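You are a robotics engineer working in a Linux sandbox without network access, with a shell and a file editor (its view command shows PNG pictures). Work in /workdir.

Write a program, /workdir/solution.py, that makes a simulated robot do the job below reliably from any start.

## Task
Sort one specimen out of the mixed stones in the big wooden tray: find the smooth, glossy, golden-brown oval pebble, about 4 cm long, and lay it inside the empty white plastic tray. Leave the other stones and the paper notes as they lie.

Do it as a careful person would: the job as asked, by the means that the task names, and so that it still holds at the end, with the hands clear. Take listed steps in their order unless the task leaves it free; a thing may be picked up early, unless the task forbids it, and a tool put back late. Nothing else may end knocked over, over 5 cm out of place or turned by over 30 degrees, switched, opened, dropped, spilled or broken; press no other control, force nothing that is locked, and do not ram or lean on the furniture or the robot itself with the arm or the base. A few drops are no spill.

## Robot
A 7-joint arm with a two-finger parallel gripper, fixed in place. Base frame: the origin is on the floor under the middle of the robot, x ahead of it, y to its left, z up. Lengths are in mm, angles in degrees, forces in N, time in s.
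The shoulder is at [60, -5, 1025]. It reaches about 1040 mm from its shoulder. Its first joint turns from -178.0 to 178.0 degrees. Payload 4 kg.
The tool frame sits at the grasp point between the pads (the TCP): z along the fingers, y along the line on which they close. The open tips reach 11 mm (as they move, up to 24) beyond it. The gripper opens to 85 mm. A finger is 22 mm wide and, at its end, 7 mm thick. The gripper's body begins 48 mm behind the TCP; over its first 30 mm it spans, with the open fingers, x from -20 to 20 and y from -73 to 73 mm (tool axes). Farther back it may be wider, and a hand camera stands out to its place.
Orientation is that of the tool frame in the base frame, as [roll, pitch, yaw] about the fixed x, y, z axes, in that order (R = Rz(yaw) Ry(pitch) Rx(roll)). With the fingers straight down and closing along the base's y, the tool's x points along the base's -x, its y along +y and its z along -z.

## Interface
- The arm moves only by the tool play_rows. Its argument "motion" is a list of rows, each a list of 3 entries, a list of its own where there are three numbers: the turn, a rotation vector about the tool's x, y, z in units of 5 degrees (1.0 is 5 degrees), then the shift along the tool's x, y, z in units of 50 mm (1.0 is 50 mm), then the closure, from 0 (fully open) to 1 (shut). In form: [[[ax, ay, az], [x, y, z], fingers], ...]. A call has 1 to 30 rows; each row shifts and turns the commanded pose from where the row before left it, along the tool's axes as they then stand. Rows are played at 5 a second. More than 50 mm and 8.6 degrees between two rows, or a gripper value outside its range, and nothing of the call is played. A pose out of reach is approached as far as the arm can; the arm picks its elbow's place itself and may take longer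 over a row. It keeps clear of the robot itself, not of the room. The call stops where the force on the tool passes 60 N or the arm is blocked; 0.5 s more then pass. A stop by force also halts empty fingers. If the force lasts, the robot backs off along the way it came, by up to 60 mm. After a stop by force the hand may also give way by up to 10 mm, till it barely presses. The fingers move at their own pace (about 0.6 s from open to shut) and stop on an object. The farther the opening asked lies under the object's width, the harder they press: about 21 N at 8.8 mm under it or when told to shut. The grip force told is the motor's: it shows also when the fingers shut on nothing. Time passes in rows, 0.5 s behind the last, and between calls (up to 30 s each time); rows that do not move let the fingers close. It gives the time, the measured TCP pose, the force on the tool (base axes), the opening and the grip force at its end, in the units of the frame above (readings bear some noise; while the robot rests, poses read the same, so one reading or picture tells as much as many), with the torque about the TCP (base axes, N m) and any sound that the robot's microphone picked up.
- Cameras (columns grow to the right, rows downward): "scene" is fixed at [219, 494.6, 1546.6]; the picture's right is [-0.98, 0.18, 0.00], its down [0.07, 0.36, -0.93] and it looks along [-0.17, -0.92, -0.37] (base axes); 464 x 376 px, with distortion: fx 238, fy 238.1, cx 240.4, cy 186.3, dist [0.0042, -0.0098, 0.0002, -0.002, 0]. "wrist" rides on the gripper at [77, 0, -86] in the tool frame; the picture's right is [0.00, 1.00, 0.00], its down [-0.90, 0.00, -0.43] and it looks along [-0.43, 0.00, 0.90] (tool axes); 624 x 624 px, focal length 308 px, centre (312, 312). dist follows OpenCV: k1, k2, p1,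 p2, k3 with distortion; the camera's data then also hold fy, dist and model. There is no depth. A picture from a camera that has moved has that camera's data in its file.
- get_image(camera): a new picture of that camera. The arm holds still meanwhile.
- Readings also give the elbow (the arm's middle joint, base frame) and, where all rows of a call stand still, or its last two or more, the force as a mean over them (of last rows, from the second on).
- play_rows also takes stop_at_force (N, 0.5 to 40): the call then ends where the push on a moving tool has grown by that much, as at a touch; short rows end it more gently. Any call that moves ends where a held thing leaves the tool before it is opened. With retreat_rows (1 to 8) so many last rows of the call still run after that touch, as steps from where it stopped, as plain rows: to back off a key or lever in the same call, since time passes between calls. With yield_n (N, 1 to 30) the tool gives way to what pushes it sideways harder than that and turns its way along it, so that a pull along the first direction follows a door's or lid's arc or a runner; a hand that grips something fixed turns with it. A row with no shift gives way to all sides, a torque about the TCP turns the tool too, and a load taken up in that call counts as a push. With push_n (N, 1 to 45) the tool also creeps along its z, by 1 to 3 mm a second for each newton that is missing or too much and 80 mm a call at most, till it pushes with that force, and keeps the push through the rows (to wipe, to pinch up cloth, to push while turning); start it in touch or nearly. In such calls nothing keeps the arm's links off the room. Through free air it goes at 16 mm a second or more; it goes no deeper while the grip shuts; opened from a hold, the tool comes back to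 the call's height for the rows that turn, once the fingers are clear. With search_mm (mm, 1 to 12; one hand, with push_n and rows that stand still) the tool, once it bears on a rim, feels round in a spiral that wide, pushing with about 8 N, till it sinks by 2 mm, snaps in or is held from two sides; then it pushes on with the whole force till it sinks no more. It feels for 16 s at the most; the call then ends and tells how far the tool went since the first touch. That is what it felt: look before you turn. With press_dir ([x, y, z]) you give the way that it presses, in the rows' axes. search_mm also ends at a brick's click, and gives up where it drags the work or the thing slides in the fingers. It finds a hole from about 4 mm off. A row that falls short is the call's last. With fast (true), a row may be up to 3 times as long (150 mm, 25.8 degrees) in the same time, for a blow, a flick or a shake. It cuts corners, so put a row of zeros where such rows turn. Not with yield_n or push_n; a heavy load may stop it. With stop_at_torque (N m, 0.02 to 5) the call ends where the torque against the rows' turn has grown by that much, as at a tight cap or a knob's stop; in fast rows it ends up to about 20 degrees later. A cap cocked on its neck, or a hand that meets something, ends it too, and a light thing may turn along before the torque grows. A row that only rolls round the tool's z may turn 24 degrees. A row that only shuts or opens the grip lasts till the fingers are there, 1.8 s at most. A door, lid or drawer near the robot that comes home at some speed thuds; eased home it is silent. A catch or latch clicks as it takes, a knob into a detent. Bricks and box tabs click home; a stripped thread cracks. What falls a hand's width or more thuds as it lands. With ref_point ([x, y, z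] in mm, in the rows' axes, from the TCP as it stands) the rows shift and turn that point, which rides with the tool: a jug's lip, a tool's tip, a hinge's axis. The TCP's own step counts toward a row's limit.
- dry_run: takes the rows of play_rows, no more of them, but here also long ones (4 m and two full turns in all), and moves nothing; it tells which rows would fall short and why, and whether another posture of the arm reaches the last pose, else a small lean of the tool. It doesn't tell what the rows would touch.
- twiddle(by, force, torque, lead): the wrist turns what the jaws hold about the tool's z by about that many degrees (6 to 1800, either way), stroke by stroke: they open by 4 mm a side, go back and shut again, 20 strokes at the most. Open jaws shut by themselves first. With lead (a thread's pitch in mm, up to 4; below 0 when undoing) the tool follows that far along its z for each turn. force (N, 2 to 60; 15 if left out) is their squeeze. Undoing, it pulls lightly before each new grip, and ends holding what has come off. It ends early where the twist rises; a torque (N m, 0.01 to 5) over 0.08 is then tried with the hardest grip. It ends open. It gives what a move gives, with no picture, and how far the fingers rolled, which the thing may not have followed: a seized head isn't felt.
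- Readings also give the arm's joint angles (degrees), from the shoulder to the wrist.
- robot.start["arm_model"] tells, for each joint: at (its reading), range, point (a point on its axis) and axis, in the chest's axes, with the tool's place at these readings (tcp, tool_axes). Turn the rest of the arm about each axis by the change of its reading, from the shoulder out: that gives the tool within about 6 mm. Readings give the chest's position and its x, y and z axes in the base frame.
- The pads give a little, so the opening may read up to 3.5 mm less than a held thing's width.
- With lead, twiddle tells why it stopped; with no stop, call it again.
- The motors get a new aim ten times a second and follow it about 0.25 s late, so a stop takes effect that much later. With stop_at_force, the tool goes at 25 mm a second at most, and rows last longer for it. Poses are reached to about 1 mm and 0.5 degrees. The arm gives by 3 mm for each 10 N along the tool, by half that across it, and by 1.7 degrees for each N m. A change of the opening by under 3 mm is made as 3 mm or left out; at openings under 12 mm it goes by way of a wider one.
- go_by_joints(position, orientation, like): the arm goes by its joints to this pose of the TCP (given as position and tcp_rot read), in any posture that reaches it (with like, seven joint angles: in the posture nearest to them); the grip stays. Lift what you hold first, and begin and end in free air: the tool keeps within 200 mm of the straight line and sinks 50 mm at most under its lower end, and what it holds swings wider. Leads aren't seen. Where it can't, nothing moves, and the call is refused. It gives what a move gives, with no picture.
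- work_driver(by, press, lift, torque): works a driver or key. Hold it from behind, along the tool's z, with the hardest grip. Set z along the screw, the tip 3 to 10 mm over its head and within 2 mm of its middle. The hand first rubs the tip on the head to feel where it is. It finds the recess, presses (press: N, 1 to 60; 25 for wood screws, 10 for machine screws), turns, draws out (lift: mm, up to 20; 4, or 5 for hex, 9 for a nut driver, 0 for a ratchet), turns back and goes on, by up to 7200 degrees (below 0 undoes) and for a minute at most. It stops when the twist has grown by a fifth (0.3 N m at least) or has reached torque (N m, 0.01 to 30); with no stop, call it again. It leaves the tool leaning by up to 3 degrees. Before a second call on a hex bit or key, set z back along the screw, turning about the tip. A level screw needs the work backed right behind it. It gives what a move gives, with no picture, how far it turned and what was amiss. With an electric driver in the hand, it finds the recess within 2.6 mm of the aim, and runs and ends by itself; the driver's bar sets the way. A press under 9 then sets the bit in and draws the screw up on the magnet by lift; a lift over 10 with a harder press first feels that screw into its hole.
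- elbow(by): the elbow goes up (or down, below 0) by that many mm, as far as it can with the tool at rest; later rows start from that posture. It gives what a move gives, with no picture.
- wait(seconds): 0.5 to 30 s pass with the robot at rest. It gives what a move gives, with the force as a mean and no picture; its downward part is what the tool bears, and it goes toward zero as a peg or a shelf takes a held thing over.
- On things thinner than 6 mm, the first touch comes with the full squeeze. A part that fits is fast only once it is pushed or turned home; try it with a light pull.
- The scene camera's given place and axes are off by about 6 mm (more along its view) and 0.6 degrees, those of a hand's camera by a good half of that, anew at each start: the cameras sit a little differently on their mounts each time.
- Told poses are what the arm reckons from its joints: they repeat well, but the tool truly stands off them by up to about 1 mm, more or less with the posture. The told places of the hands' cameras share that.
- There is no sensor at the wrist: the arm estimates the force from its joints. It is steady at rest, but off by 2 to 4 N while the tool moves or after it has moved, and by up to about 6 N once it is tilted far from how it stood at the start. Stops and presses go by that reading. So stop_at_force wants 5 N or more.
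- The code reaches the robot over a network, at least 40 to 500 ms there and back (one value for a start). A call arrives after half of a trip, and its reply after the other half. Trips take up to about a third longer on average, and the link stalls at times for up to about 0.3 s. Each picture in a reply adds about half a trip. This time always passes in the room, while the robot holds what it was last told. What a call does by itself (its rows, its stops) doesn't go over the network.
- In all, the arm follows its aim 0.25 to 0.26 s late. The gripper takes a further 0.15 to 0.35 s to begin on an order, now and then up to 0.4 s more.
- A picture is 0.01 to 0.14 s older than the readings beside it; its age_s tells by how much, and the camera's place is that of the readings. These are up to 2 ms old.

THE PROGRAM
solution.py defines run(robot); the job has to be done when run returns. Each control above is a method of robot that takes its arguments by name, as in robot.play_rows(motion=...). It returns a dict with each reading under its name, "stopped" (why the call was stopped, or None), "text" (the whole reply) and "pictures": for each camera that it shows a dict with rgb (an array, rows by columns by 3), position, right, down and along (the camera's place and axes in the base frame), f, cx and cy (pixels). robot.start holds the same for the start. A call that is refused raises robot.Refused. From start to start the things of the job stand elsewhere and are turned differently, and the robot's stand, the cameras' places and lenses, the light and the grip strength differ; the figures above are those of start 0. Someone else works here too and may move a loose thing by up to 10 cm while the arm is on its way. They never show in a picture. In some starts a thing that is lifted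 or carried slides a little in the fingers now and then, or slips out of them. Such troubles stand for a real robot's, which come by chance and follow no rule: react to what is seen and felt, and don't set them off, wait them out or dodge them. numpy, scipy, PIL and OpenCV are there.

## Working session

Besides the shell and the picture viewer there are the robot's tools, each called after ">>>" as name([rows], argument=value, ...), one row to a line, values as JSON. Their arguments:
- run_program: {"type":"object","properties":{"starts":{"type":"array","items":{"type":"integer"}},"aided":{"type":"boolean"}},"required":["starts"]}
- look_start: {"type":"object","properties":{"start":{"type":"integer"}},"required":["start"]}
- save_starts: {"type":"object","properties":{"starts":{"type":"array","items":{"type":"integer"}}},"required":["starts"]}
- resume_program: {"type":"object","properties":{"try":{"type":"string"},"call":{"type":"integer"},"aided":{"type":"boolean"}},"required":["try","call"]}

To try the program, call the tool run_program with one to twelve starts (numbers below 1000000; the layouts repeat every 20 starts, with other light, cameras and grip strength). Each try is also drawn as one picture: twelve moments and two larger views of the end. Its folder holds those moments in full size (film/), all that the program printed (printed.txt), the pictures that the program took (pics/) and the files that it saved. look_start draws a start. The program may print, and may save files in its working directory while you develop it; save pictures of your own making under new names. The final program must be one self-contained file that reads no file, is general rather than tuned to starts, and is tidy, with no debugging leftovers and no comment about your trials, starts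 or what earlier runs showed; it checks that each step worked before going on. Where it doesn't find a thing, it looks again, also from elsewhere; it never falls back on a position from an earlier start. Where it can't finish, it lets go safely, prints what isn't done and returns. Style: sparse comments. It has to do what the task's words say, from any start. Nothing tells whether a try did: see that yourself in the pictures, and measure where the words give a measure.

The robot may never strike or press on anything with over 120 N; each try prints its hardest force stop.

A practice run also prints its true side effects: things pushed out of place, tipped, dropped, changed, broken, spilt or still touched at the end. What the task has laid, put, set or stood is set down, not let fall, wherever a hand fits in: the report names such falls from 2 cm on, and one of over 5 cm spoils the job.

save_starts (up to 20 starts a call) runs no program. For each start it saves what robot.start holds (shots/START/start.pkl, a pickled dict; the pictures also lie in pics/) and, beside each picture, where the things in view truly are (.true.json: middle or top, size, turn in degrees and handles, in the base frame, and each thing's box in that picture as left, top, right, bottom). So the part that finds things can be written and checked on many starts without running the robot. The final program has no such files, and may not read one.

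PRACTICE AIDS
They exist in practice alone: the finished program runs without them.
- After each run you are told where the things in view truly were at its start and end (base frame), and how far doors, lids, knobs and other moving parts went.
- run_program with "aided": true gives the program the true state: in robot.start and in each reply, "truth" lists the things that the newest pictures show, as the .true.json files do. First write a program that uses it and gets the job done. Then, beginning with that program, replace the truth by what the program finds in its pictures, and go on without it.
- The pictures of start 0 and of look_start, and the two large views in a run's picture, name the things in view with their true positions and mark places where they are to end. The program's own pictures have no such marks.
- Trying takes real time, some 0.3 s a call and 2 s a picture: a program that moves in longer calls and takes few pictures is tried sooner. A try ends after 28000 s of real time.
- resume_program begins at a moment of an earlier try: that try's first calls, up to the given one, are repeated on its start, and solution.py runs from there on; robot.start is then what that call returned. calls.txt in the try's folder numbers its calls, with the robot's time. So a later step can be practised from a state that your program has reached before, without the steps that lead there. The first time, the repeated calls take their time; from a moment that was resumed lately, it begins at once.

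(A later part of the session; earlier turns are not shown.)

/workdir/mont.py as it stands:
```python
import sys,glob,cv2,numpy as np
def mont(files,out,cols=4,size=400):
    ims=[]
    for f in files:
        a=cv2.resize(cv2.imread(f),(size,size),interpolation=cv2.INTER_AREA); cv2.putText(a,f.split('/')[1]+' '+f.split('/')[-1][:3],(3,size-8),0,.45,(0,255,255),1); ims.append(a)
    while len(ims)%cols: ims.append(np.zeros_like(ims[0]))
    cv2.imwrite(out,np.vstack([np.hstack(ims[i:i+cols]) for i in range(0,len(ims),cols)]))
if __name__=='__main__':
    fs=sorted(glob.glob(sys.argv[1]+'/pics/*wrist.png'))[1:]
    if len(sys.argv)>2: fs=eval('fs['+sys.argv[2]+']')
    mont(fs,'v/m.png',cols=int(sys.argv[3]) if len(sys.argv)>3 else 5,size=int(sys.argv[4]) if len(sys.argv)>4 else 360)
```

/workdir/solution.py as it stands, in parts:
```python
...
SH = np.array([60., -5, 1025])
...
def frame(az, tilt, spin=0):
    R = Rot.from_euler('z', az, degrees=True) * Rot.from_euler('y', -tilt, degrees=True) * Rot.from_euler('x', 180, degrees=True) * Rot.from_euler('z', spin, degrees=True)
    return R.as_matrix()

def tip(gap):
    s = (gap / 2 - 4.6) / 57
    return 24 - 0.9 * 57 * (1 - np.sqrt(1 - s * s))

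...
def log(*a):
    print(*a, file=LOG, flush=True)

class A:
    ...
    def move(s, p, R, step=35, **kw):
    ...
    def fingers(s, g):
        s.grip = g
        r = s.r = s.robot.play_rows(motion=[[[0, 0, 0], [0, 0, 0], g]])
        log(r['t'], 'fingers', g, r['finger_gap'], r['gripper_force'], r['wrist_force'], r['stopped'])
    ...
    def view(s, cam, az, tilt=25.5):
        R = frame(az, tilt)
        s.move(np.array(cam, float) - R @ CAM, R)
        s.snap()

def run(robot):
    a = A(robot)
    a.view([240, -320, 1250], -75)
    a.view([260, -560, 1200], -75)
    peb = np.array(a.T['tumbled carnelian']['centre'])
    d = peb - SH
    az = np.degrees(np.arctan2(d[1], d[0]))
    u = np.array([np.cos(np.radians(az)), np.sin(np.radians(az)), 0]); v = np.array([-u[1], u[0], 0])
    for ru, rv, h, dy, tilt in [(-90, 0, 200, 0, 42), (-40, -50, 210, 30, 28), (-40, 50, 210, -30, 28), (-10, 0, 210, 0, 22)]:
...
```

```bash
cd /workdir; cat > data.py <<'EOF'
import json,glob,cv2,numpy as np
def load(f):
    c=json.load(open(f[:-4]+'.json'))
    c={k:(np.array(v) if isinstance(v,list) else v) for k,v in c.items()}
    c['rgb']=cv2.imread(f)[...,::-1].copy(); c['file']=f
    return c
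def run(d):
    fs=sorted(glob.glob(d+'/pics/*wrist.png'))
    T=json.load(open(d+'/truth.json'))
    return [load(f) for f in fs],[{o['name']:o for o in t} for t in T]
RUNS=sorted(glob.glob('runs/003_*')+glob.glob('runs/004_*'),key=lambda d:int(d.split('start')[1]))
EOF
python3 -c "
from data import *
import mont
for d in RUNS:
    P,T=run(d)
    print(d[5:],[tuple(int(v) for v in t['tumbled carnelian']['centre']) for t in T[2:10] if 'tumbled carnelian' in t][::3], set(tuple(t['wash tray']['top'][:2]) for t in T if 'wash tray' in t), [l.split()[3:5] for l in open(d+'/log.txt') if 'fingers 1.0' in l] if '004' in d else '')
mont.mont([sorted(glob.glob(d+'/pics/*wrist.png'))[2] for d in RUNS],'v/m.png',5,380)
"
```

```text
003_start0 [(331, -724, 820), (331, -724, 820), (331, -724, 820)] {(353.0, -362.0)} 
004_start1 [(281, -724, 820), (281, -724, 820), (281, -724, 820)] {(301.0, -347.0)} [['36.8', '41.7']]
004_start2 [(281, -774, 820), (281, -774, 820), (281, -774, 820)] {(158.0, -445.0)} [['37.2', '44.2']]
004_start3 [(231, -724, 820), (231, -724, 820), (231, -724, 820)] {(100.0, -395.0)} [['36.8', '33.8']]
004_start4 [(281, -724, 820), (281, -724, 820), (281, -724, 820)] {(277.0, -357.0)} [['37.2', '22.7']]
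004_start5 [(231, -723, 820), (231, -723, 820), (231, -723, 820)] {(365.0, -386.0)} [['37.2', '20.3']]
004_start6 [(281, -774, 820), (281, -774, 820), (281, -774, 820)] {(208.0, -472.0)} [['37.2', '22.8']]
004_start7 [(281, -724, 820), (281, -724, 820), (281, -724, 820)] {(212.0, -418.0)} [['36.9', '27.4']]
004_start8 [(231, -723, 820), (231, -723, 820), (231, -723, 820)] {(106.0, -421.0)} [['36.9', '42.7']]
004_start9 [(281, -724, 820), (281, -724, 820), (281, -724, 820)] {(402.0, -432.0)} [['36.8', '34.2']]
004_start10 [(281, -724, 820), (281, -724, 820), (281, -724, 820)] {(281.0, -405.0)} [['36.6', '26.0']]
004_start11 [(231, -723, 820), (231, -723, 820), (231, -723, 820)] {(346.0, -452.0)} [['37.0', '44.9']]
004_start12 [(231, -774, 820), (231, -774, 820), (231, -774, 820)] {(1.0, -450.0)} [['37.2', '38.8']]
003_start14 [(331, -774, 820), (331, -774, 820), (331, -774, 820)] {(411.0, -443.0)} 
003_start18 [(231, -674, 820), (231, -674, 820), (231, -674, 820)] {(57.0, -399.0)} 
```

View /workdir/v/m.png

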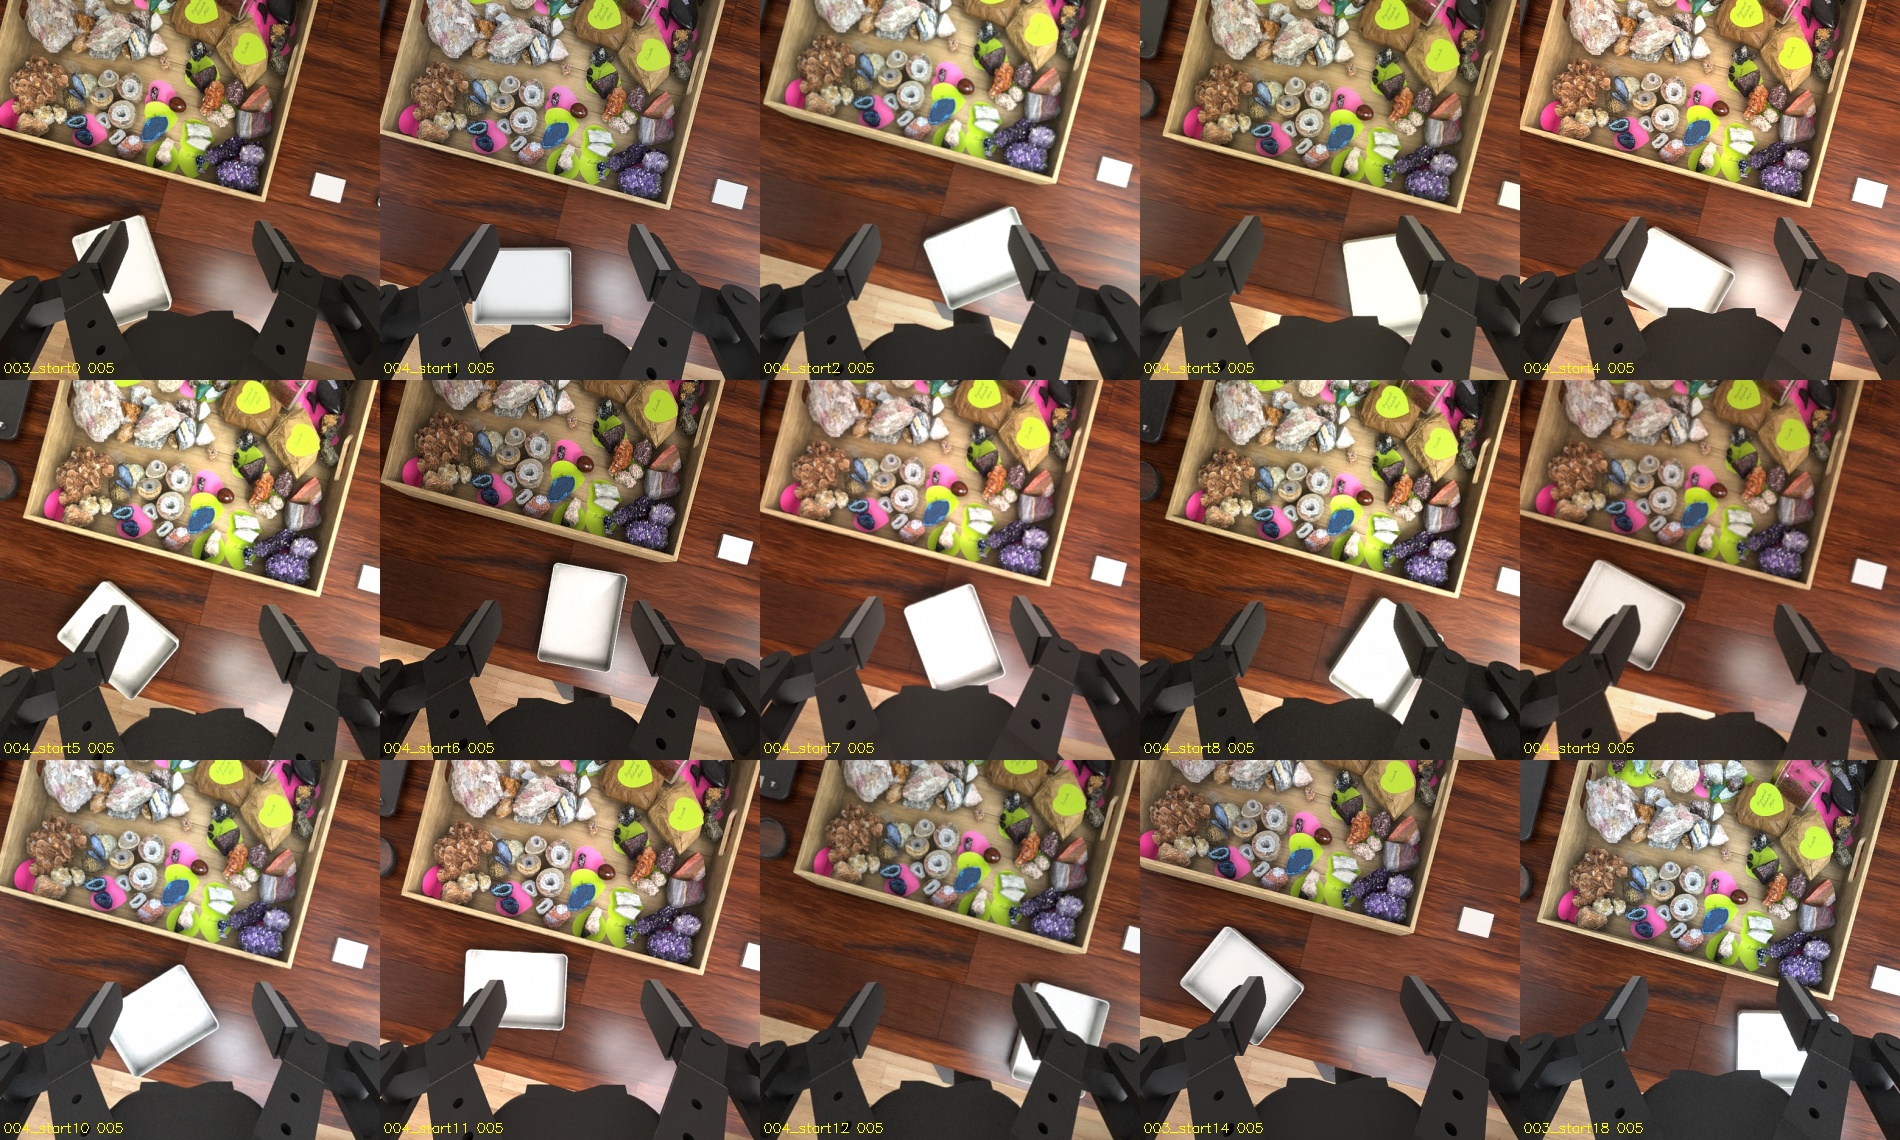

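```bash
cd /workdir; cp solution.py aided1.py; python3 - <<'EOF'
s=open('solution.py').read()
s=s[:s.index('def run(robot)')]+'''
def ring(a, peb):
    d = peb - SH
    az = np.degrees(np.arctan2(d[1], d[0]))
    u = np.array([np.cos(np.radians(az)), np.sin(np.radians(az)), 0]); v = np.array([-u[1], u[0], 0])
    a.view(peb - 100 * u + 60 * v + [0, 0, 380], az)
    for ru, rv, h, dy, tilt in [(-90, 0, 210, 0, 42), (-40, -50, 220, 30, 28), (-40, 50, 220, -30, 28), (-10, 0, 220, 0, 22)]:
        a.view(peb + ru * u + rv * v + [0, 0, h], az + dy, tilt)

def carry(a, to, yaw, yaw2, drop):
    peb = np.array(a.T['tumbled carnelian']['centre'])
    for tilt in range(0, 50):
        R = frame(yaw, tilt)
        if np.linalg.norm(peb - R[:, 2] * (309.5 + 17 + 40) - SH) < 718 and np.linalg.norm(peb - R[:, 2] * (309.5 + 17) - SH) < 718: break
    t = np.radians(tilt)
    depth = (11.5 - 2.5 - 11 * np.sin(t)) / np.cos(t)
    g = peb - R[:, 2] * (tip(38) - depth)
    a.grip = 1 - 52 / 85
    a.move(g - R[:, 2] * 75, R)
    a.move(g, R, step=8, stop_at_force=6)
    a.fingers(1.0)
    a.move(g - R[:, 2] * 75, R, step=10)
    R = frame(yaw2, tilt)
    a.move(np.array([to[0], to[1], 910]), R, step=25)
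    if not drop:
        a.move(np.array([to[0], to[1], 845]), R, step=25)
        a.move(np.array([to[0], to[1], 815]), R, step=4, stop_at_force=5)
    a.fingers(1 - 52 / 85)
    a.move(np.array([to[0], to[1], 930]), R, step=20)
    a.fingers(0.0)
    ring(a, np.array([to[0], to[1], 812]))

def run(robot):
    a = A(robot)
    a.view([240, -320, 1250], -75)
    a.view([260, -560, 1200], -75)
    peb = np.array(a.T['tumbled carnelian']['centre'])
    tr = np.array(a.T['wash tray']['top'])
    s = 1 if tr[0] < 250 else -1
    carry(a, [tr[0] + s * 190, peb[1] + 230], -95, -60, False)
    carry(a, [tr[0] + s * 290, peb[1] + 330], -60, -120, False)
    carry(a, [tr[0] + s * 210, peb[1] + 280], -120, -90, True)
    print(a.T['tumbled carnelian'])
'''
open('solution.py','w').write(s)
EOF
```

```text
(no output)
```

>>> run_program(starts=[23,29,46,60], aided=true)

```text
start 23: the program ran to its end; ended at 121 s after 62 calls; force stops 0; side effects: none; picture: runs/005_start23/film.png
truly, at the start (base frame, mm): tumbled carnelian middle [231.0, -724.0, 820.0], turned -180.0 degrees; wash tray top [100.0, -395.0, 804.0], turned 113.0 degrees; round desert rose middle [510.0, -605.0, 827.0], turned -180.0 degrees; dark blue dyed geode half middle [399.0, -612.0, 817.0], turned 180.0 degrees
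truly, at the end (base frame, mm): tumbled carnelian middle [309.0, -548.0, 810.0], turned -176.0 degrees; wash tray top [100.0, -395.0, 804.0], turned 113.0 degrees; white plastic tray middle [100.0, -395.0, 812.0], turned 113.0 degrees; red agate geode middle [305.0, -615.0, 819.0], turned 180.0 degrees; peach stilbite on basalt middle [232.0, -619.0, 820.0], turned 180.0 degrees; green stilbite note middle [234.0, -612.0, 808.0], its own corners [[264.0, -591.0, 808.0], [206.0, -589.0, 808.0], [216.0, -641.0, 808.0], [255.0, -638.0, 808.0]], 100% lying open; narrow geode half middle [332.0, -626.0, 817.0], turned 180.0 degrees; dark blue dyed geode half middle [399.0, -612.0, 817.0], turned 180.0 degrees; green bismuth note middle [170.0, -624.0, 808.0], its own corners [[193.0, -601.0, 809.0], [151.0, -596.0, 808.0], [143.0, -648.0, 808.0], [197.0, -646.0, 808.0]], 100% lying open; pink geodes note middle [403.0, -626.0, 808.0], its own corners [[426.0, -596.0, 808.0], [377.0, -604.0, 808.0], [376.0, -647.0, 808.0], [426.0, -655.0, 808.0]], 100% lying open; bismuth crystal middle [156.0, -622.0, 816.0], turned 180.0 degrees; small grey geode half middle [369.0, -654.0, 816.0], turned 180.0 degrees; blue agate slice middle [265.0, -665.0, 811.0], turned 179.0 degrees; teal dyed geode half middle [422.0, -637.0, 817.0], turned 180.0 degrees; wide pink geode half middle [331.0, -672.0, 822.0], turned 180.0 degrees; alabaster slab middle [170.0, -659.0, 814.0], turned 180.0 degrees
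{'name': 'tumbled carnelian', 'centre': [309.0, -548.0, 810.0], 'size': [38.0, 30.0, 23.0], 'yaw': -176.0, 'tilt': 157, 'foot_top_z': [791.0, 829.0]}

start 29: the program ran to its end; ended at 118 s after 62 calls; force stops 0; side effects: none; picture: runs/005_start29/film.png
truly, at the start (base frame, mm): tumbled carnelian middle [281.0, -724.0, 820.0], turned -180.0 degrees; wash tray top [402.0, -432.0, 804.0], turned -13.0 degrees; white plastic tray middle [402.0, -432.0, 812.0], turned -13.0 degrees
truly, at the end (base frame, mm): tumbled carnelian middle [-69.0, -865.0, 811.0], turned -172.0 degrees; wash tray top [402.0, -432.0, 804.0], turned -13.0 degrees; big amethyst cluster middle [127.0, -612.0, 829.0], turned -180.0 degrees; bismuth crystal middle [206.0, -622.0, 816.0], turned 180.0 degrees; white plastic tray middle [402.0, -432.0, 812.0], turned -13.0 degrees; green bismuth note middle [220.0, -624.0, 808.0], its own corners [[243.0, -601.0, 809.0], [201.0, -596.0, 808.0], [193.0, -648.0, 808.0], [247.0, -646.0, 808.0]], 100% lying open; long dark amethyst middle [159.0, -655.0, 824.0], turned 180.0 degrees; pale amethyst middle [109.0, -659.0, 829.0], turned 180.0 degrees; green agate note middle [316.0, -689.0, 810.0], its own corners [[333.0, -658.0, 808.0], [292.0, -666.0, 808.0], [277.0, -703.0, 808.0], [341.0, -711.0, 819.0]], 100% lying open; wide pink geode half middle [381.0, -672.0, 822.0], turned 180.0 degrees; porcelain streak plate middle [-70.0, -640.0, 803.0], turned 180.0 degrees; pink obsidian note middle [323.0, -735.0, 808.0], its own corners [[346.0, -707.0, 808.0], [294.0, -717.0, 808.0], [297.0, -755.0, 808.0], [344.0, -764.0, 808.0]], 100% lying open; pink rimmed geode half middle [378.0, -729.0, 822.0], turned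 180.0 degrees; ochre geode half middle [431.0, -694.0, 820.0], turned 180.0 degrees; purple bornite middle [245.0, -790.0, 823.0], turned 180.0 degrees; cream geode half middle [427.0, -734.0, 819.0], turned 180.0 degrees
{'name': 'tumbled carnelian', 'centre': [-69.0, -865.0, 811.0], 'size': [38.0, 30.0, 23.0], 'yaw': -172.0, 'tilt': 0, 'foot_top_z': [800.0, 823.0]}

start 46: the program ran to its end; ended at 97 s after 62 calls; force stops 0; side effects: none; picture: runs/005_start46/film.png
truly, at the start (base frame, mm): tumbled carnelian middle [281.0, -773.0, 820.0], turned -180.0 degrees; wash tray top [208.0, -472.0, 804.0], turned -85.0 degrees; steel pin magnet middle [-190.0, -690.0, 813.0], turned -180.0 degrees; porcelain streak plate middle [-70.0, -690.0, 803.0], turned -180.0 degrees; white plastic tray middle [208.0, -472.0, 812.0], turned -85.0 degrees
truly, at the end (base frame, mm): tumbled carnelian middle [294.0, -516.0, 812.0], turned 52.0 degrees; wash tray top [201.0, -473.0, 804.0], turned -87.0 degrees; white plastic tray middle [201.0, -473.0, 812.0], turned -87.0 degrees; dark blue dyed geode half middle [449.0, -661.0, 817.0], turned 180.0 degrees; red agate geode middle [355.0, -665.0, 819.0], turned 180.0 degrees; narrow geode half middle [382.0, -676.0, 817.0], turned 180.0 degrees; pink geodes note middle [453.0, -675.0, 808.0], its own corners [[476.0, -646.0, 808.0], [427.0, -654.0, 808.0], [427.0, -697.0, 808.0], [476.0, -705.0, 808.0]], 100% lying open; green stilbite note middle [284.0, -662.0, 808.0], its own corners [[314.0, -640.0, 808.0], [256.0, -639.0, 808.0], [267.0, -691.0, 808.0], [305.0, -688.0, 808.0]], 100% lying open; peach stilbite on basalt middle [282.0, -668.0, 820.0], turned -180.0 degrees; teal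 dyed geode half middle [472.0, -687.0, 817.0], turned -180.0 degrees; small grey geode half middle [419.0, -704.0, 816.0], turned -180.0 degrees; wide pink geode half middle [381.0, -722.0, 822.0], turned 180.0 degrees; blue agate slice middle [315.0, -714.0, 811.0], turned 176.0 degrees; green bismuth note middle [220.0, -674.0, 808.0], its own corners [[243.0, -651.0, 809.0], [201.0, -646.0, 808.0], [193.0, -698.0, 808.0], [248.0, -696.0, 808.0]], 100% lying open; bismuth crystal middle [206.0, -672.0, 816.0], turned 180.0 degrees; ochre geode half middle [431.0, -744.0, 820.0], turned 180.0 degrees
{'name': 'tumbled carnelian', 'centre': [294.0, -516.0, 812.0], 'size': [38.0, 30.0, 23.0], 'yaw': 52.0, 'tilt': 140, 'foot_top_z': [789.0, 834.0]}

start 60: the program ran to its end; ended at 108 s after 62 calls; force stops 0; side effects: none; picture: runs/005_start60/film.png
truly, at the start (base frame, mm): tumbled carnelian middle [331.0, -724.0, 820.0], turned -180.0 degrees; wash tray top [353.0, -362.0, 804.0], turned -57.0 degrees; porcelain streak plate middle [-20.0, -640.0, 803.0], turned 180.0 degrees; big amethyst cluster middle [177.0, -612.0, 829.0], turned -180.0 degrees; steel pin magnet middle [-140.0, -640.0, 813.0], turned 180.0 degrees
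truly, at the end (base frame, mm): tumbled carnelian middle [-6.0, -606.0, 815.0], turned 43.0 degrees; wash tray top [353.0, -362.0, 804.0], turned -57.0 degrees; big amethyst cluster middle [177.0, -612.0, 829.0], turned -180.0 degrees; white plastic tray middle [353.0, -362.0, 812.0], turned -57.0 degrees; pale amethyst middle [159.0, -659.0, 829.0], turned 180.0 degrees; bismuth crystal middle [256.0, -622.0, 816.0], turned 180.0 degrees; green bismuth note middle [270.0, -624.0, 808.0], its own corners [[293.0, -601.0, 809.0], [251.0, -596.0, 808.0], [243.0, -648.0, 808.0], [297.0, -646.0, 808.0]], 100% lying open; long dark amethyst middle [209.0, -655.0, 824.0], turned 180.0 degrees; small dark amethyst middle [150.0, -683.0, 818.0], turned 180.0 degrees; porcelain streak plate middle [-20.0, -640.0, 803.0], turned 180.0 degrees; alabaster slab middle [270.0, -659.0, 814.0], turned 180.0 degrees; peach stilbite on basalt middle [332.0, -619.0, 820.0], turned 180.0 degrees; green stilbite note middle [334.0, -612.0, 808.0], its own corners [[364.0, -591.0, 808.0], [306.0, -589.0, 808.0], [316.0, -641.0, 808.0], [355.0, -638.0, 808.0]], 100% lying open; green magnesite note middle [281.0, -673.0, 808.0], its own corners [[302.0, -644.0, 809.0], [256.0, -650.0, 808.0], [248.0, -690.0, 808.0], [307.0, -700.0, 808.0]], 100% lying open; white magnesite slab middle [274.0, -683.0, 815.0], turned 180.0 degrees; grey and purple jasper middle [171.0, -719.0, 822.0], turned 180.0 degrees
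{'name': 'tumbled carnelian', 'centre': [-6.0, -606.0, 815.0], 'size': [38.0, 30.0, 23.0], 'yaw': 43.0, 'tilt': 22, 'foot_top_z': [795.0, 834.0]}
```

```bash
cd /workdir; cat >> data.py <<'EOF'
TAB=sorted(glob.glob('runs/005_*'))
def proj(c,p):
    d=np.asarray(p,float)-c['position']; z=d@c['along']
    return np.array([c['cx']+c['f']*(d@c['right'])/z,c['cy']+c['f']*(d@c['down'])/z]),z
EOF
python3 -c "
from data import *
rows=[]
for d in TAB:
    P,T=run(d); row=[]
    for i in (3,4,6,8,9,11,13,14):
        c=P[i]; t=T[i].get('tumbled carnelian')
        if t is None: row.append(np.zeros((200,200,3),np.uint8)); continue
        u,z=proj(c,t['centre']); h=int(45*c['f']/z)
        row.append(cv2.resize(cv2.getRectSubPix(c['rgb'],(2*h,2*h),tuple(u)),(200,200),interpolation=cv2.INTER_CUBIC))
    print(d,[ (T[i]['tumbled carnelian']['centre'],T[i]['tumbled carnelian']['tilt']) for i in (3,7,8,12,13,15,17) if 'tumbled carnelian' in T[i]])
    rows.append(np.hstack(row))
cv2.imwrite('v/m.png',np.vstack(rows)[...,::-1])
"
```

```text
runs/005_start23 [([290.0, -494.0, 811.0], 0), ([290.0, -494.0, 811.0], 0), ([390.0, -394.0, 811.0], 0), ([390.0, -394.0, 811.0], 0), ([311.0, -550.0, 813.0], 148), ([309.0, -548.0, 810.0], 157), ([309.0, -548.0, 810.0], 157)]
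runs/005_start29 [([213.0, -496.0, 811.0], 0), ([213.0, -496.0, 811.0], 0), ([112.0, -396.0, 811.0], 0), ([112.0, -396.0, 811.0], 0), ([-66.0, -872.0, 815.0], 30), ([-69.0, -865.0, 811.0], 0), ([-69.0, -865.0, 811.0], 0)]
runs/005_start46 [([402.0, -549.0, 811.0], 0), ([402.0, -549.0, 811.0], 0), ([500.0, -442.0, 811.0], 0), ([500.0, -442.0, 811.0], 0), ([294.0, -516.0, 812.0], 140), ([294.0, -516.0, 812.0], 140), ([294.0, -516.0, 812.0], 140)]
runs/005_start60 [([165.0, -497.0, 811.0], 0), ([165.0, -497.0, 811.0], 0), ([63.0, -393.0, 811.0], 0), ([63.0, -393.0, 811.0], 0), ([-6.0, -607.0, 815.0], 22), ([-6.0, -606.0, 815.0], 22), ([-6.0, -606.0, 815.0], 22)]
```

View /workdir/v/m.png

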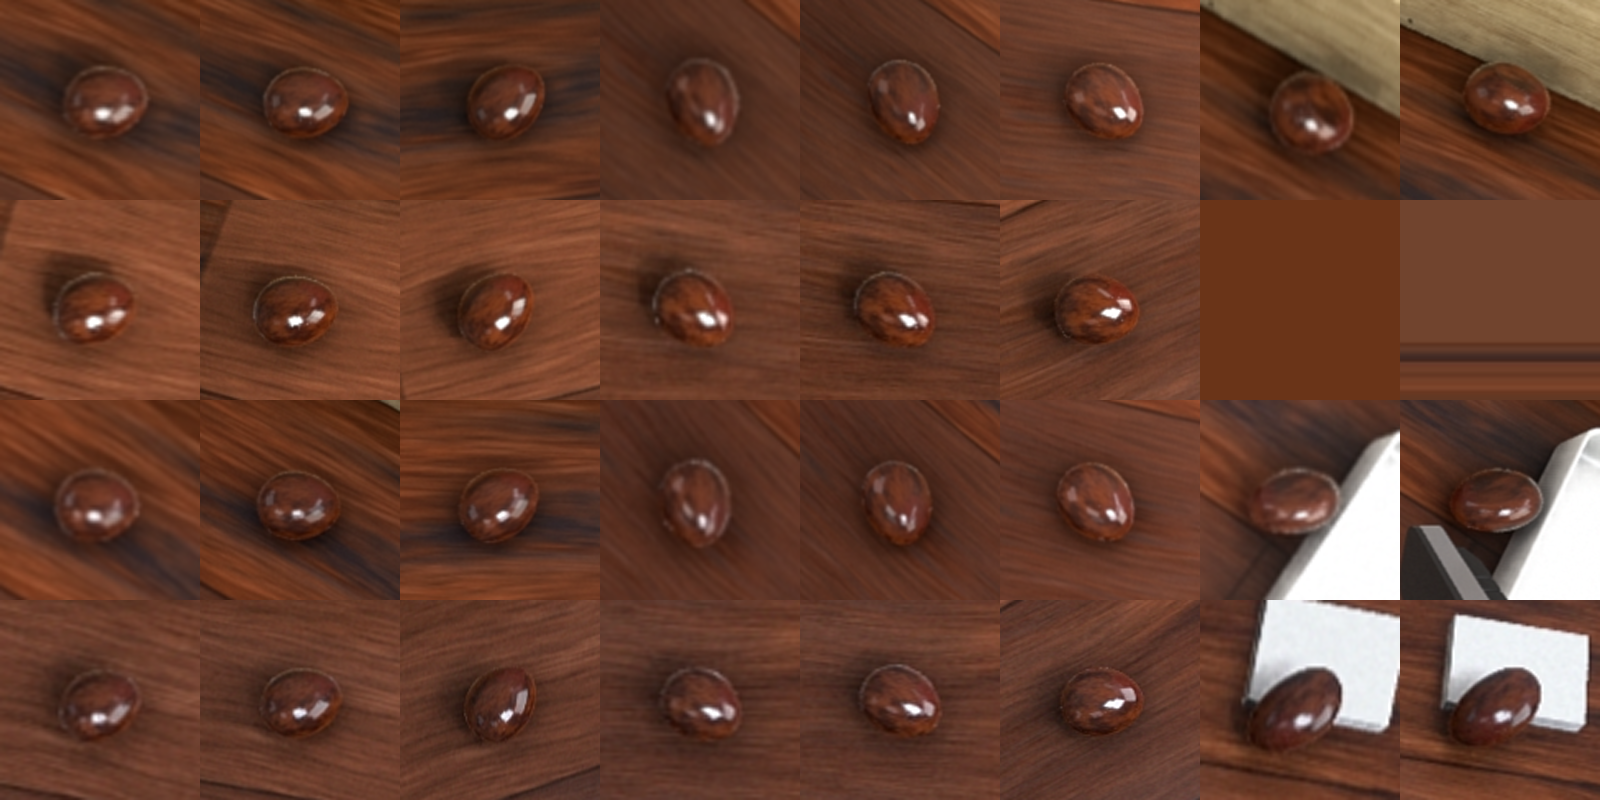

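```bash
cd /workdir; cat > vis.py <<'EOF'
import itertools

import cv2
import numpy as np
from scipy import ndimage, optimize
from scipy.spatial.transform import Rotation

PEBBLE = np.array([19.0, 15.0, 11.5])


def unit(v):
    return v / np.linalg.norm(v, axis=-1, keepdims=True)


class View:
    """A picture with its camera; `mount` corrects the told camera pose in the camera's own axes."""

    def __init__(self, pic, gap=85.0, mount=np.zeros(6)):
        self.rgb = np.ascontiguousarray(pic["rgb"])
        self.f = np.array([pic["f"], pic.get("fy", pic["f"])], float)
        self.c = np.array([pic["cx"], pic["cy"]], float) - 0.5
        axes = np.column_stack([pic["right"], pic["down"], pic["along"]])
        self.told = np.array(pic["position"], float), Rotation.from_matrix(axes).as_matrix()
        self.pos, self.axes = self.corrected(mount)
        self.free = np.ones(self.rgb.shape[:2], bool) if gap is None else ~hand_mask(self.rgb.shape, gap)

    def corrected(self, mount):
        pos, axes = self.told
        return pos + axes @ mount[:3], axes @ Rotation.from_rotvec(mount[3:], degrees=True).as_matrix()

    def project(self, points):
        q = (points - self.pos) @ self.axes
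        return q[..., :2] / np.maximum(q[..., 2:], 1e-3) * self.f + self.c

    def local_rays(self, pixels):
        q = (pixels - self.c) / self.f
        return unit(np.concatenate([q, np.ones_like(q[..., :1])], -1))

    def on_plane(self, pixels, z):
        rays = self.local_rays(pixels) @ self.axes.T
        return self.pos + rays * (z - self.pos[2]) / np.minimum(rays[..., 2:], -1e-3)

    def sample(self, image, points):
        px = self.project(points).astype(np.float32)
        return cv2.remap(image, px[..., 0], px[..., 1], cv2.INTER_LINEAR)


def hand_mask(shape, gap):
    s = (85 - gap) * 1.45
    half = np.array([[0, 495], [-85, 495], [-98, 520], [-112, 440], [-88 + s, 440], [-88 + s, 345], [-140 + s, 345],
                     [-192 + s, 415], [-312, 440], [-312, 624], [0, 624]])
    if gap < 80:
        half[2:4] = [-88 + s, 495]
    mask = np.zeros(shape[:2], np.uint8)
    for side in (1, -1):
        cv2.fillPoly(mask, [np.int32(half * [side, 1] + [312, 0])], 1)
    return mask > 0


def matches(views):
    sift, out = cv2.SIFT_create(2000, contrastThreshold=0.02), []
    found = [sift.detectAndCompute(cv2.cvtColor(v.rgb, cv2.COLOR_RGB2GRAY), np.uint8(v.free)) for v in views]
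    for (a, (ka, da)), (b, (kb, db)) in itertools.combinations(zip(views, found), 2):
        if min(len(ka), len(kb)) < 10:
            continue
        good = [m for m, n in cv2.BFMatcher().knnMatch(da, db, 2) if m.distance < 0.7 * n.distance]
        if len(good) < 10:
            continue
        ra = a.local_rays(np.array([ka[m.queryIdx].pt for m in good]) - 0.25)
        rb = b.local_rays(np.array([kb[m.trainIdx].pt for m in good]) - 0.25)
        keep = np.abs(epipolar((a.pos, a.axes), (b.pos, b.axes), ra, rb)) < 0.04
        out.append((a, b, ra[keep], rb[keep]))
    return out


def epipolar(a, b, ra, rb):
    normal = unit(np.cross(b[0] - a[0], ra @ a[1].T))
    return np.sum(normal * (rb @ b[1].T), 1)


def calibrate(views, mount):
    """Refines the camera's mounting and, by a little, each view's pose from features that the views share."""
    pairs = matches(views)
    scale = np.r_[np.repeat([3.5, 0.35], 3), np.tile(np.repeat([0.25, 0.04], 3), len(views))]

    def poses(x):
        x = (x * scale).reshape(-1, 6)
        return {v: v.corrected(mount + x[0] + d) for v, d in zip(views, x[1:])}

    def residuals(x):
        pose = poses(x)
        err = np.concatenate([epipolar(pose[a], pose[b], ra, rb) for a, b, ra, rb in pairs]) * 600
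        return np.r_[np.sign(err) * np.sqrt(np.log1p(err ** 2)), x]

    if sum(len(p[2]) for p in pairs) < 150:
        return mount
    fit = optimize.least_squares(residuals, np.zeros(len(scale)), max_nfev=40)
    x = fit.x
    for v, pose in poses(x).items():
        v.pos, v.axes = pose
    calibrate.info = sum(len(p[2]) for p in pairs), np.median(np.abs(fit.fun)) / 2, fit.nfev, np.abs(x[6:]).max()
    return mount + x[:6] * scale[:6]


def edge_tensor(rgb, sigma):
    """Colour edges, relative to the local brightness, as (cos, sin) of twice their normal's angle, and their power."""
    image = cv2.GaussianBlur(np.float32(rgb), (0, 0), sigma)
    level = cv2.GaussianBlur(image, (0, 0), 3) + 25
    gx, gy = (cv2.Scharr(image, -1, dx, 1 - dx) / 32 / level for dx in (1, 0))
    return np.dstack([(gx * gx - gy * gy).sum(2), (2 * gx * gy).sum(2), (gx * gx + gy * gy).sum(2)])


def outline(view, centre, shape, n=64):
    eye = np.linalg.solve(shape, view.pos - centre)
    d2 = eye @ eye
    a = unit(np.cross(eye, [1.0, 0.3, 0.0]))
    t = np.linspace(0, 2 * np.pi, n, endpoint=False)[:, None]
    ring = eye / d2 + np.sqrt(1 - 1 / d2) * (np.cos(t) * a + np.sin(t) * unit(np.cross(eye, a)))
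    return view.project(centre + ring @ shape.T)


def edge_support(tensor, px):
    t = unit(np.roll(px, -1, 0) - np.roll(px, 1, 0))
    e = [ndimage.map_coordinates(tensor[..., k], px[:, ::-1].T, order=1) for k in range(2)]
    return (t[:, 1] ** 2 - t[:, 0] ** 2) * e[0] - 2 * t[:, 0] * t[:, 1] * e[1]


def fit_pebble(views, centre, yaw):
    """Fits one ellipsoid to the outlines in all views."""
    def model(x):
        turn = Rotation.from_euler("xyz", [x[4] * 10, x[5] * 10, yaw + x[3] * 10], degrees=True).as_matrix()
        return centre + x[:3], turn * (PEBBLE + x[6:])

    def cost(x, tensors):
        e = np.concatenate([edge_support(t, outline(v, *model(x))) for v, t in zip(views, tensors)])
        return -np.mean(np.log1p(np.maximum(e, 0) / 0.03 ** 2)) + 0.03 * x[6:] @ x[6:] + 0.002 * x[4:6] @ x[4:6]

    x = np.zeros(9)
    for sigma in (2.0, 0.7):
        tensors = [edge_tensor(v.rgb, sigma) * v.free[..., None] for v in views]
        x = optimize.minimize(cost, x, (tensors,), method="BFGS", options={"eps": 0.02, "maxiter": 40}).x
    c, shape = model(x)
    support = [np.mean(edge_support(t, outline(v, c, shape)) > 0.02 ** 2) for v, t in zip(views, tensors)]
    return c, shape, support, x
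EOF
cat > t1.py <<'EOF'
from data import *
from vis import *
import time
np.set_printoptions(precision=1,suppress=True,linewidth=200)
rng=np.random.default_rng(0)
for d in RUNS+TAB:
    P,T=run(d)
    mount=np.zeros(6)
    for idx in ([(3,7)] if d in RUNS else [(4,8),(9,13),(14,18)]):
        V=[View(p,85,mount) for p in P[idx[0]:idx[1]]]
        t0=time.time(); calibrate.info=None
        mount=calibrate(V,mount); t1=time.time()
        tr=T[idx[1]-1]['tumbled carnelian']
        c,S,sup,x=fit_pebble(V,np.array(tr['centre'])+rng.normal(size=3)*1.5,tr['yaw']+15)
        print(d[5:],mount,np.round(calibrate.info,2) if calibrate.info else None,'err',c-tr['centre'],'ax',np.linalg.norm(S,axis=0),x[3:6]*10,np.array(sup)*100,'%.1f %.1f'%(t1-t0,time.time()-t1))
EOF
python3 t1.py
```

```text
003_start0 [ 0.3 -1.8 -3.8  0.3 -0.1  0.2] [1369.     0.1   10.     2.5] err [-0.2 -1.2  0.3] ax [17.9 14.5 11.4] [-15.6  19.9   9.3] [100. 100. 100. 100.] 0.6 1.0
004_start1 [ 5.  -2.  -0.6 -0.2 -0.2  0.1] [1564.     0.1    9.     0.3] err [-0.1  1.6 -1. ] ax [18.3 14.7 11.6] [-16.   14.1   8.8] [100. 100. 100. 100.] 0.6 1.3
004_start2 [ 3.6 -3.5 -0.8 -0.3  0.  -0.3] [1641.     0.1    9.     1. ] err [ 0.6  0.2 -1.4] ax [18.1 14.4 11.4] [-15.3  15.2  10.2] [100. 100. 100. 100.] 0.6 1.1
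004_start3 [ 0.1  3.   3.  -0.3 -0.1  0.1] [1454.     0.1    9.     0.4] err [ 1.2  0.9 -0.2] ax [18.2 14.7 11.5] [-15.2  18.5  10. ] [100. 100. 100. 100.] 0.6 1.5
004_start4 [-0.4  1.9 -2.  -0.  -0.1 -0. ] [1458.     0.1    8.     1.3] err [-0.1  1.1 -1.3] ax [18.2 14.7 11.4] [-15.5  17.5   9.9] [100. 100. 100. 100.] 0.6 1.5
004_start5 [-1.8 -2.3  0.8 -0.1 -0.3  0. ] [1239.     0.1    9.     0.9] err [-1.1 -0.3 -0.6] ax [18.1 14.6 11.5] [-14.4  17.2   8.8] [100. 100. 100. 100.] 0.6 1.1
004_start6 [ 1.6 -0.2  0.  -0.   0.2  0.1] [1453.     0.1    9.     1.5] err [-0.7 -0.3 -0.2] ax [18.2 14.6 11.4] [-14.9  15.6   9.4] [100. 100. 100. 100.] 0.6 1.3
004_start7 [ 2.2  2.2 -3.1 -0.  -0.   0.2] [1473.     0.1    9.     1.3] err [ 1.   0.  -0.6] ax [18.  14.5 11.4] [-15.6  19.3   8. ] [100. 100. 100. 100.] 0.7 1.1
004_start8 [ 0.2 -0.4 -2.   0.4 -0.3 -0.4] [1226.     0.1    9.     1.9] err [ 1.9 -0.4 -0.2] ax [18.2 14.6 11.5] [-14.4  16.2  12. ] [100. 100. 100. 100.] 0.6 1.2
004_start9 [ 1.  -1.7  3.7  0.1  0.3  0. ] [1369.     0.2   10.     1.3] err [ 0.7 -0.7 -0.9] ax [18.1 14.5 11.4] [-15.7  17.2   9.1] [100. 100. 100. 100.] 0.7 1.2
004_start10 [ 0.9  0.1 -2.  -0.   0.5 -0.1] [1339.     0.1   10.     2.9] err [-0.5  1.   0.6] ax [18.3 14.6 11.6] [-15.1  14.9   7.7] [100. 100. 100. 100.] 0.7 1.1
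004_start11 [-1.8  2.1  2.3 -0.1 -0.4  0. ] [1351.     0.1    9.     0.8] err [ 2.5  0.4 -0.2] ax [18.4 14.8 11.5] [-15.2  16.5   9.6] [100. 100. 100. 100.] 0.6 1.4
004_start12 [ 1.  -0.7 -2.7  0.2 -0.  -0.3] [1503.     0.1    9.     1.3] err [ 0.3 -0.2  0.8] ax [18.3 14.7 11.5] [-16.7  19.6  10.7] [100. 100. 100. 100.] 0.7 1.5
003_start14 [-3.   1.3  5.1 -0.1  0.2  0. ] [1395.     0.1   10.     2.9] err [ 2.   0.5 -1.3] ax [18.2 14.7 11.5] [-14.9  15.7  10.1] [100. 100. 100. 100.] 0.7 1.2
003_start18 [-2.5  1.  -3.8 -0.3  0.1  0.1] [1328.     0.1   10.     2.9] err [2.1 0.1 0.1] ax [18.4 14.9 11.5] [-16.1  16.9   8.4] [100. 100. 100. 100.] 0.6 1.5
005_start23 [-2.7 -1.  -0.2  0.   0.   0.1] [742.    0.1  10.    0.6] err [-0.4  0.3  0.8] ax [19.  15.4 11.4] [-20.4  16.7   7.6] [93.8 98.4 95.3 95.3] 0.5 1.3
005_start23 [-3.3  0.3 -0.6  0.1  0.1  0.1] [311.    0.2  13.    0.6] err [ 1.6 -0.1  0.2] ax [17.7 15.1 11.6] [ 3.  19.7  2.6] [96.9 93.8 90.6 90.6] 0.4 1.0
005_start23 [-2.6 -0.9  0.5  0.   0.1  0.1] [466.    0.2  10.    0.4] err [-1.  -0.2  1.4] ax [19.3 15.1 11.6] [-4.7  0.3  3.1] [95.3 98.4 98.4 95.3] 0.3 1.1
005_start29 [ 1.4 -4.4  1.8  0.2 -0.1  0.2] [535.    0.2  10.    0.7] err [ 0.8  0.6 -0.8] ax [18.  14.6 11.5] [ -9.4 -10.    3.4] [ 98.4  98.4 100.   98.4] 0.5 1.0
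005_start29 [ 0.8 -4.8  2.4  0.   0.1  0.2] [405.    0.2  13.    1. ] err [ 2.   0.  -1.8] ax [17.8 14.5 11.7] [ -7.5  12.9 -12.7] [95.3 96.9 93.8 87.5] 0.5 1.2
005_start29 [ 0.6 -5.4  1.7  0.1 -0.1  0.5] [1908.     0.1   12.     1.6] err [-0.7 -1.8  2.6] ax [19.  15.  11.5] [0. 0. 0.] [0. 0. 0. 0.] 0.6 1.6
005_start46 [-1.  -1.8 -2.1 -0.2  0.4  0. ] [909.    0.1  11.    1.3] err [ 0.7  2.6 -3.2] ax [18.2 14.5 11.5] [-33.7  11.9  35.2] [ 92.2 100.   95.3  95.3] 0.6 1.3
005_start46 [-0.2 -1.7 -3.5  0.   0.4 -0.1] [592.    0.2  15.    2.1] err [ 3.5  1.2 -0.7] ax [18.3 13.8 11.5] [ -7.3 -12.1 -10.4] [78.1 87.5 84.4 82.8] 0.5 1.1
005_start46 [-1.  -1.9 -3.6 -0.1  0.5  0. ] [604.    0.2  13.    1.7] err [-3.3  0.1  4.3] ax [19.1 15.6 11.6] [-16.4  17.4   1.7] [71.9 62.5 92.2 60.9] 0.5 1.4
005_start60 [-1.   0.6 -3.   0.3  0.  -0.3] [314.    0.2  12.    0.5] err [ 1.6  1.7 -0.1] ax [17.5 14.7 11.6] [ 20.1  40.9 -41.6] [93.8 93.8 89.1 93.8] 0.5 1.6
005_start60 [-0.5  1.8 -6.1  0.4 -0.2 -0.2] [394.    0.2  13.    1.1] err [-4.9 -0.5  0.1] ax [19.2 14.4 11.6] [ -8.8 -16.1 -23.9] [68.8 78.1 73.4 67.2] 0.5 0.9
005_start60 [-0.7  0.8 -3.3  0.3 -0.1 -0.3] [339.    0.2  10.    0.3] err [ 1.6 -0.3 -0.6] ax [18.4 13.9 11.4] [-16.9  -1.3  27.1] [96.9 96.9 32.8 96.9] 0.4 1.0
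```

```bash
cd /workdir; cat > t2.py <<'EOF'
from data import *
from vis import *
rows=[]
for d in [RUNS[0],RUNS[1],RUNS[5]]:
    P,T=run(d)
    V=[View(p,85) for p in P[3:7]]
    m=calibrate(V,np.zeros(6))
    im=np.median([v.rgb for v in V],0).astype(np.uint8)
    a=cv2.resize((255*(P[0]['rgb'][340:500,120:504]/255.)**0.6).astype(np.uint8),None,fx=3,fy=3,interpolation=cv2.INTER_CUBIC)
    ax=Rotation.from_matrix(np.array([[0,1,0],[-.9023,0,-.431],[-.431,0,.9023]]).T).as_matrix()
    pos=np.array([77,0,-86.])+ax@m[:3]; ax=ax@Rotation.from_rotvec(m[3:],degrees=True).as_matrix()
    for s in (1,-1):
        for x in (11,-11):
            for y in (42.5,49.5):
                for z in (11,-26.5):
                    q=(np.array([x,s*y,z])-pos)@ax; u=q[:2]/q[2]*308.2+311.5
                    cv2.circle(a,tuple(np.int32(((u-[120,340])+.5)*3)),2,(255,0,0) if z>0 else (0,255,0),-1)
    rows.append(a)
cv2.imwrite('v/m.png',np.vstack(rows)[...,::-1])
EOF
python3 t2.py
```

```text
(no output)
```

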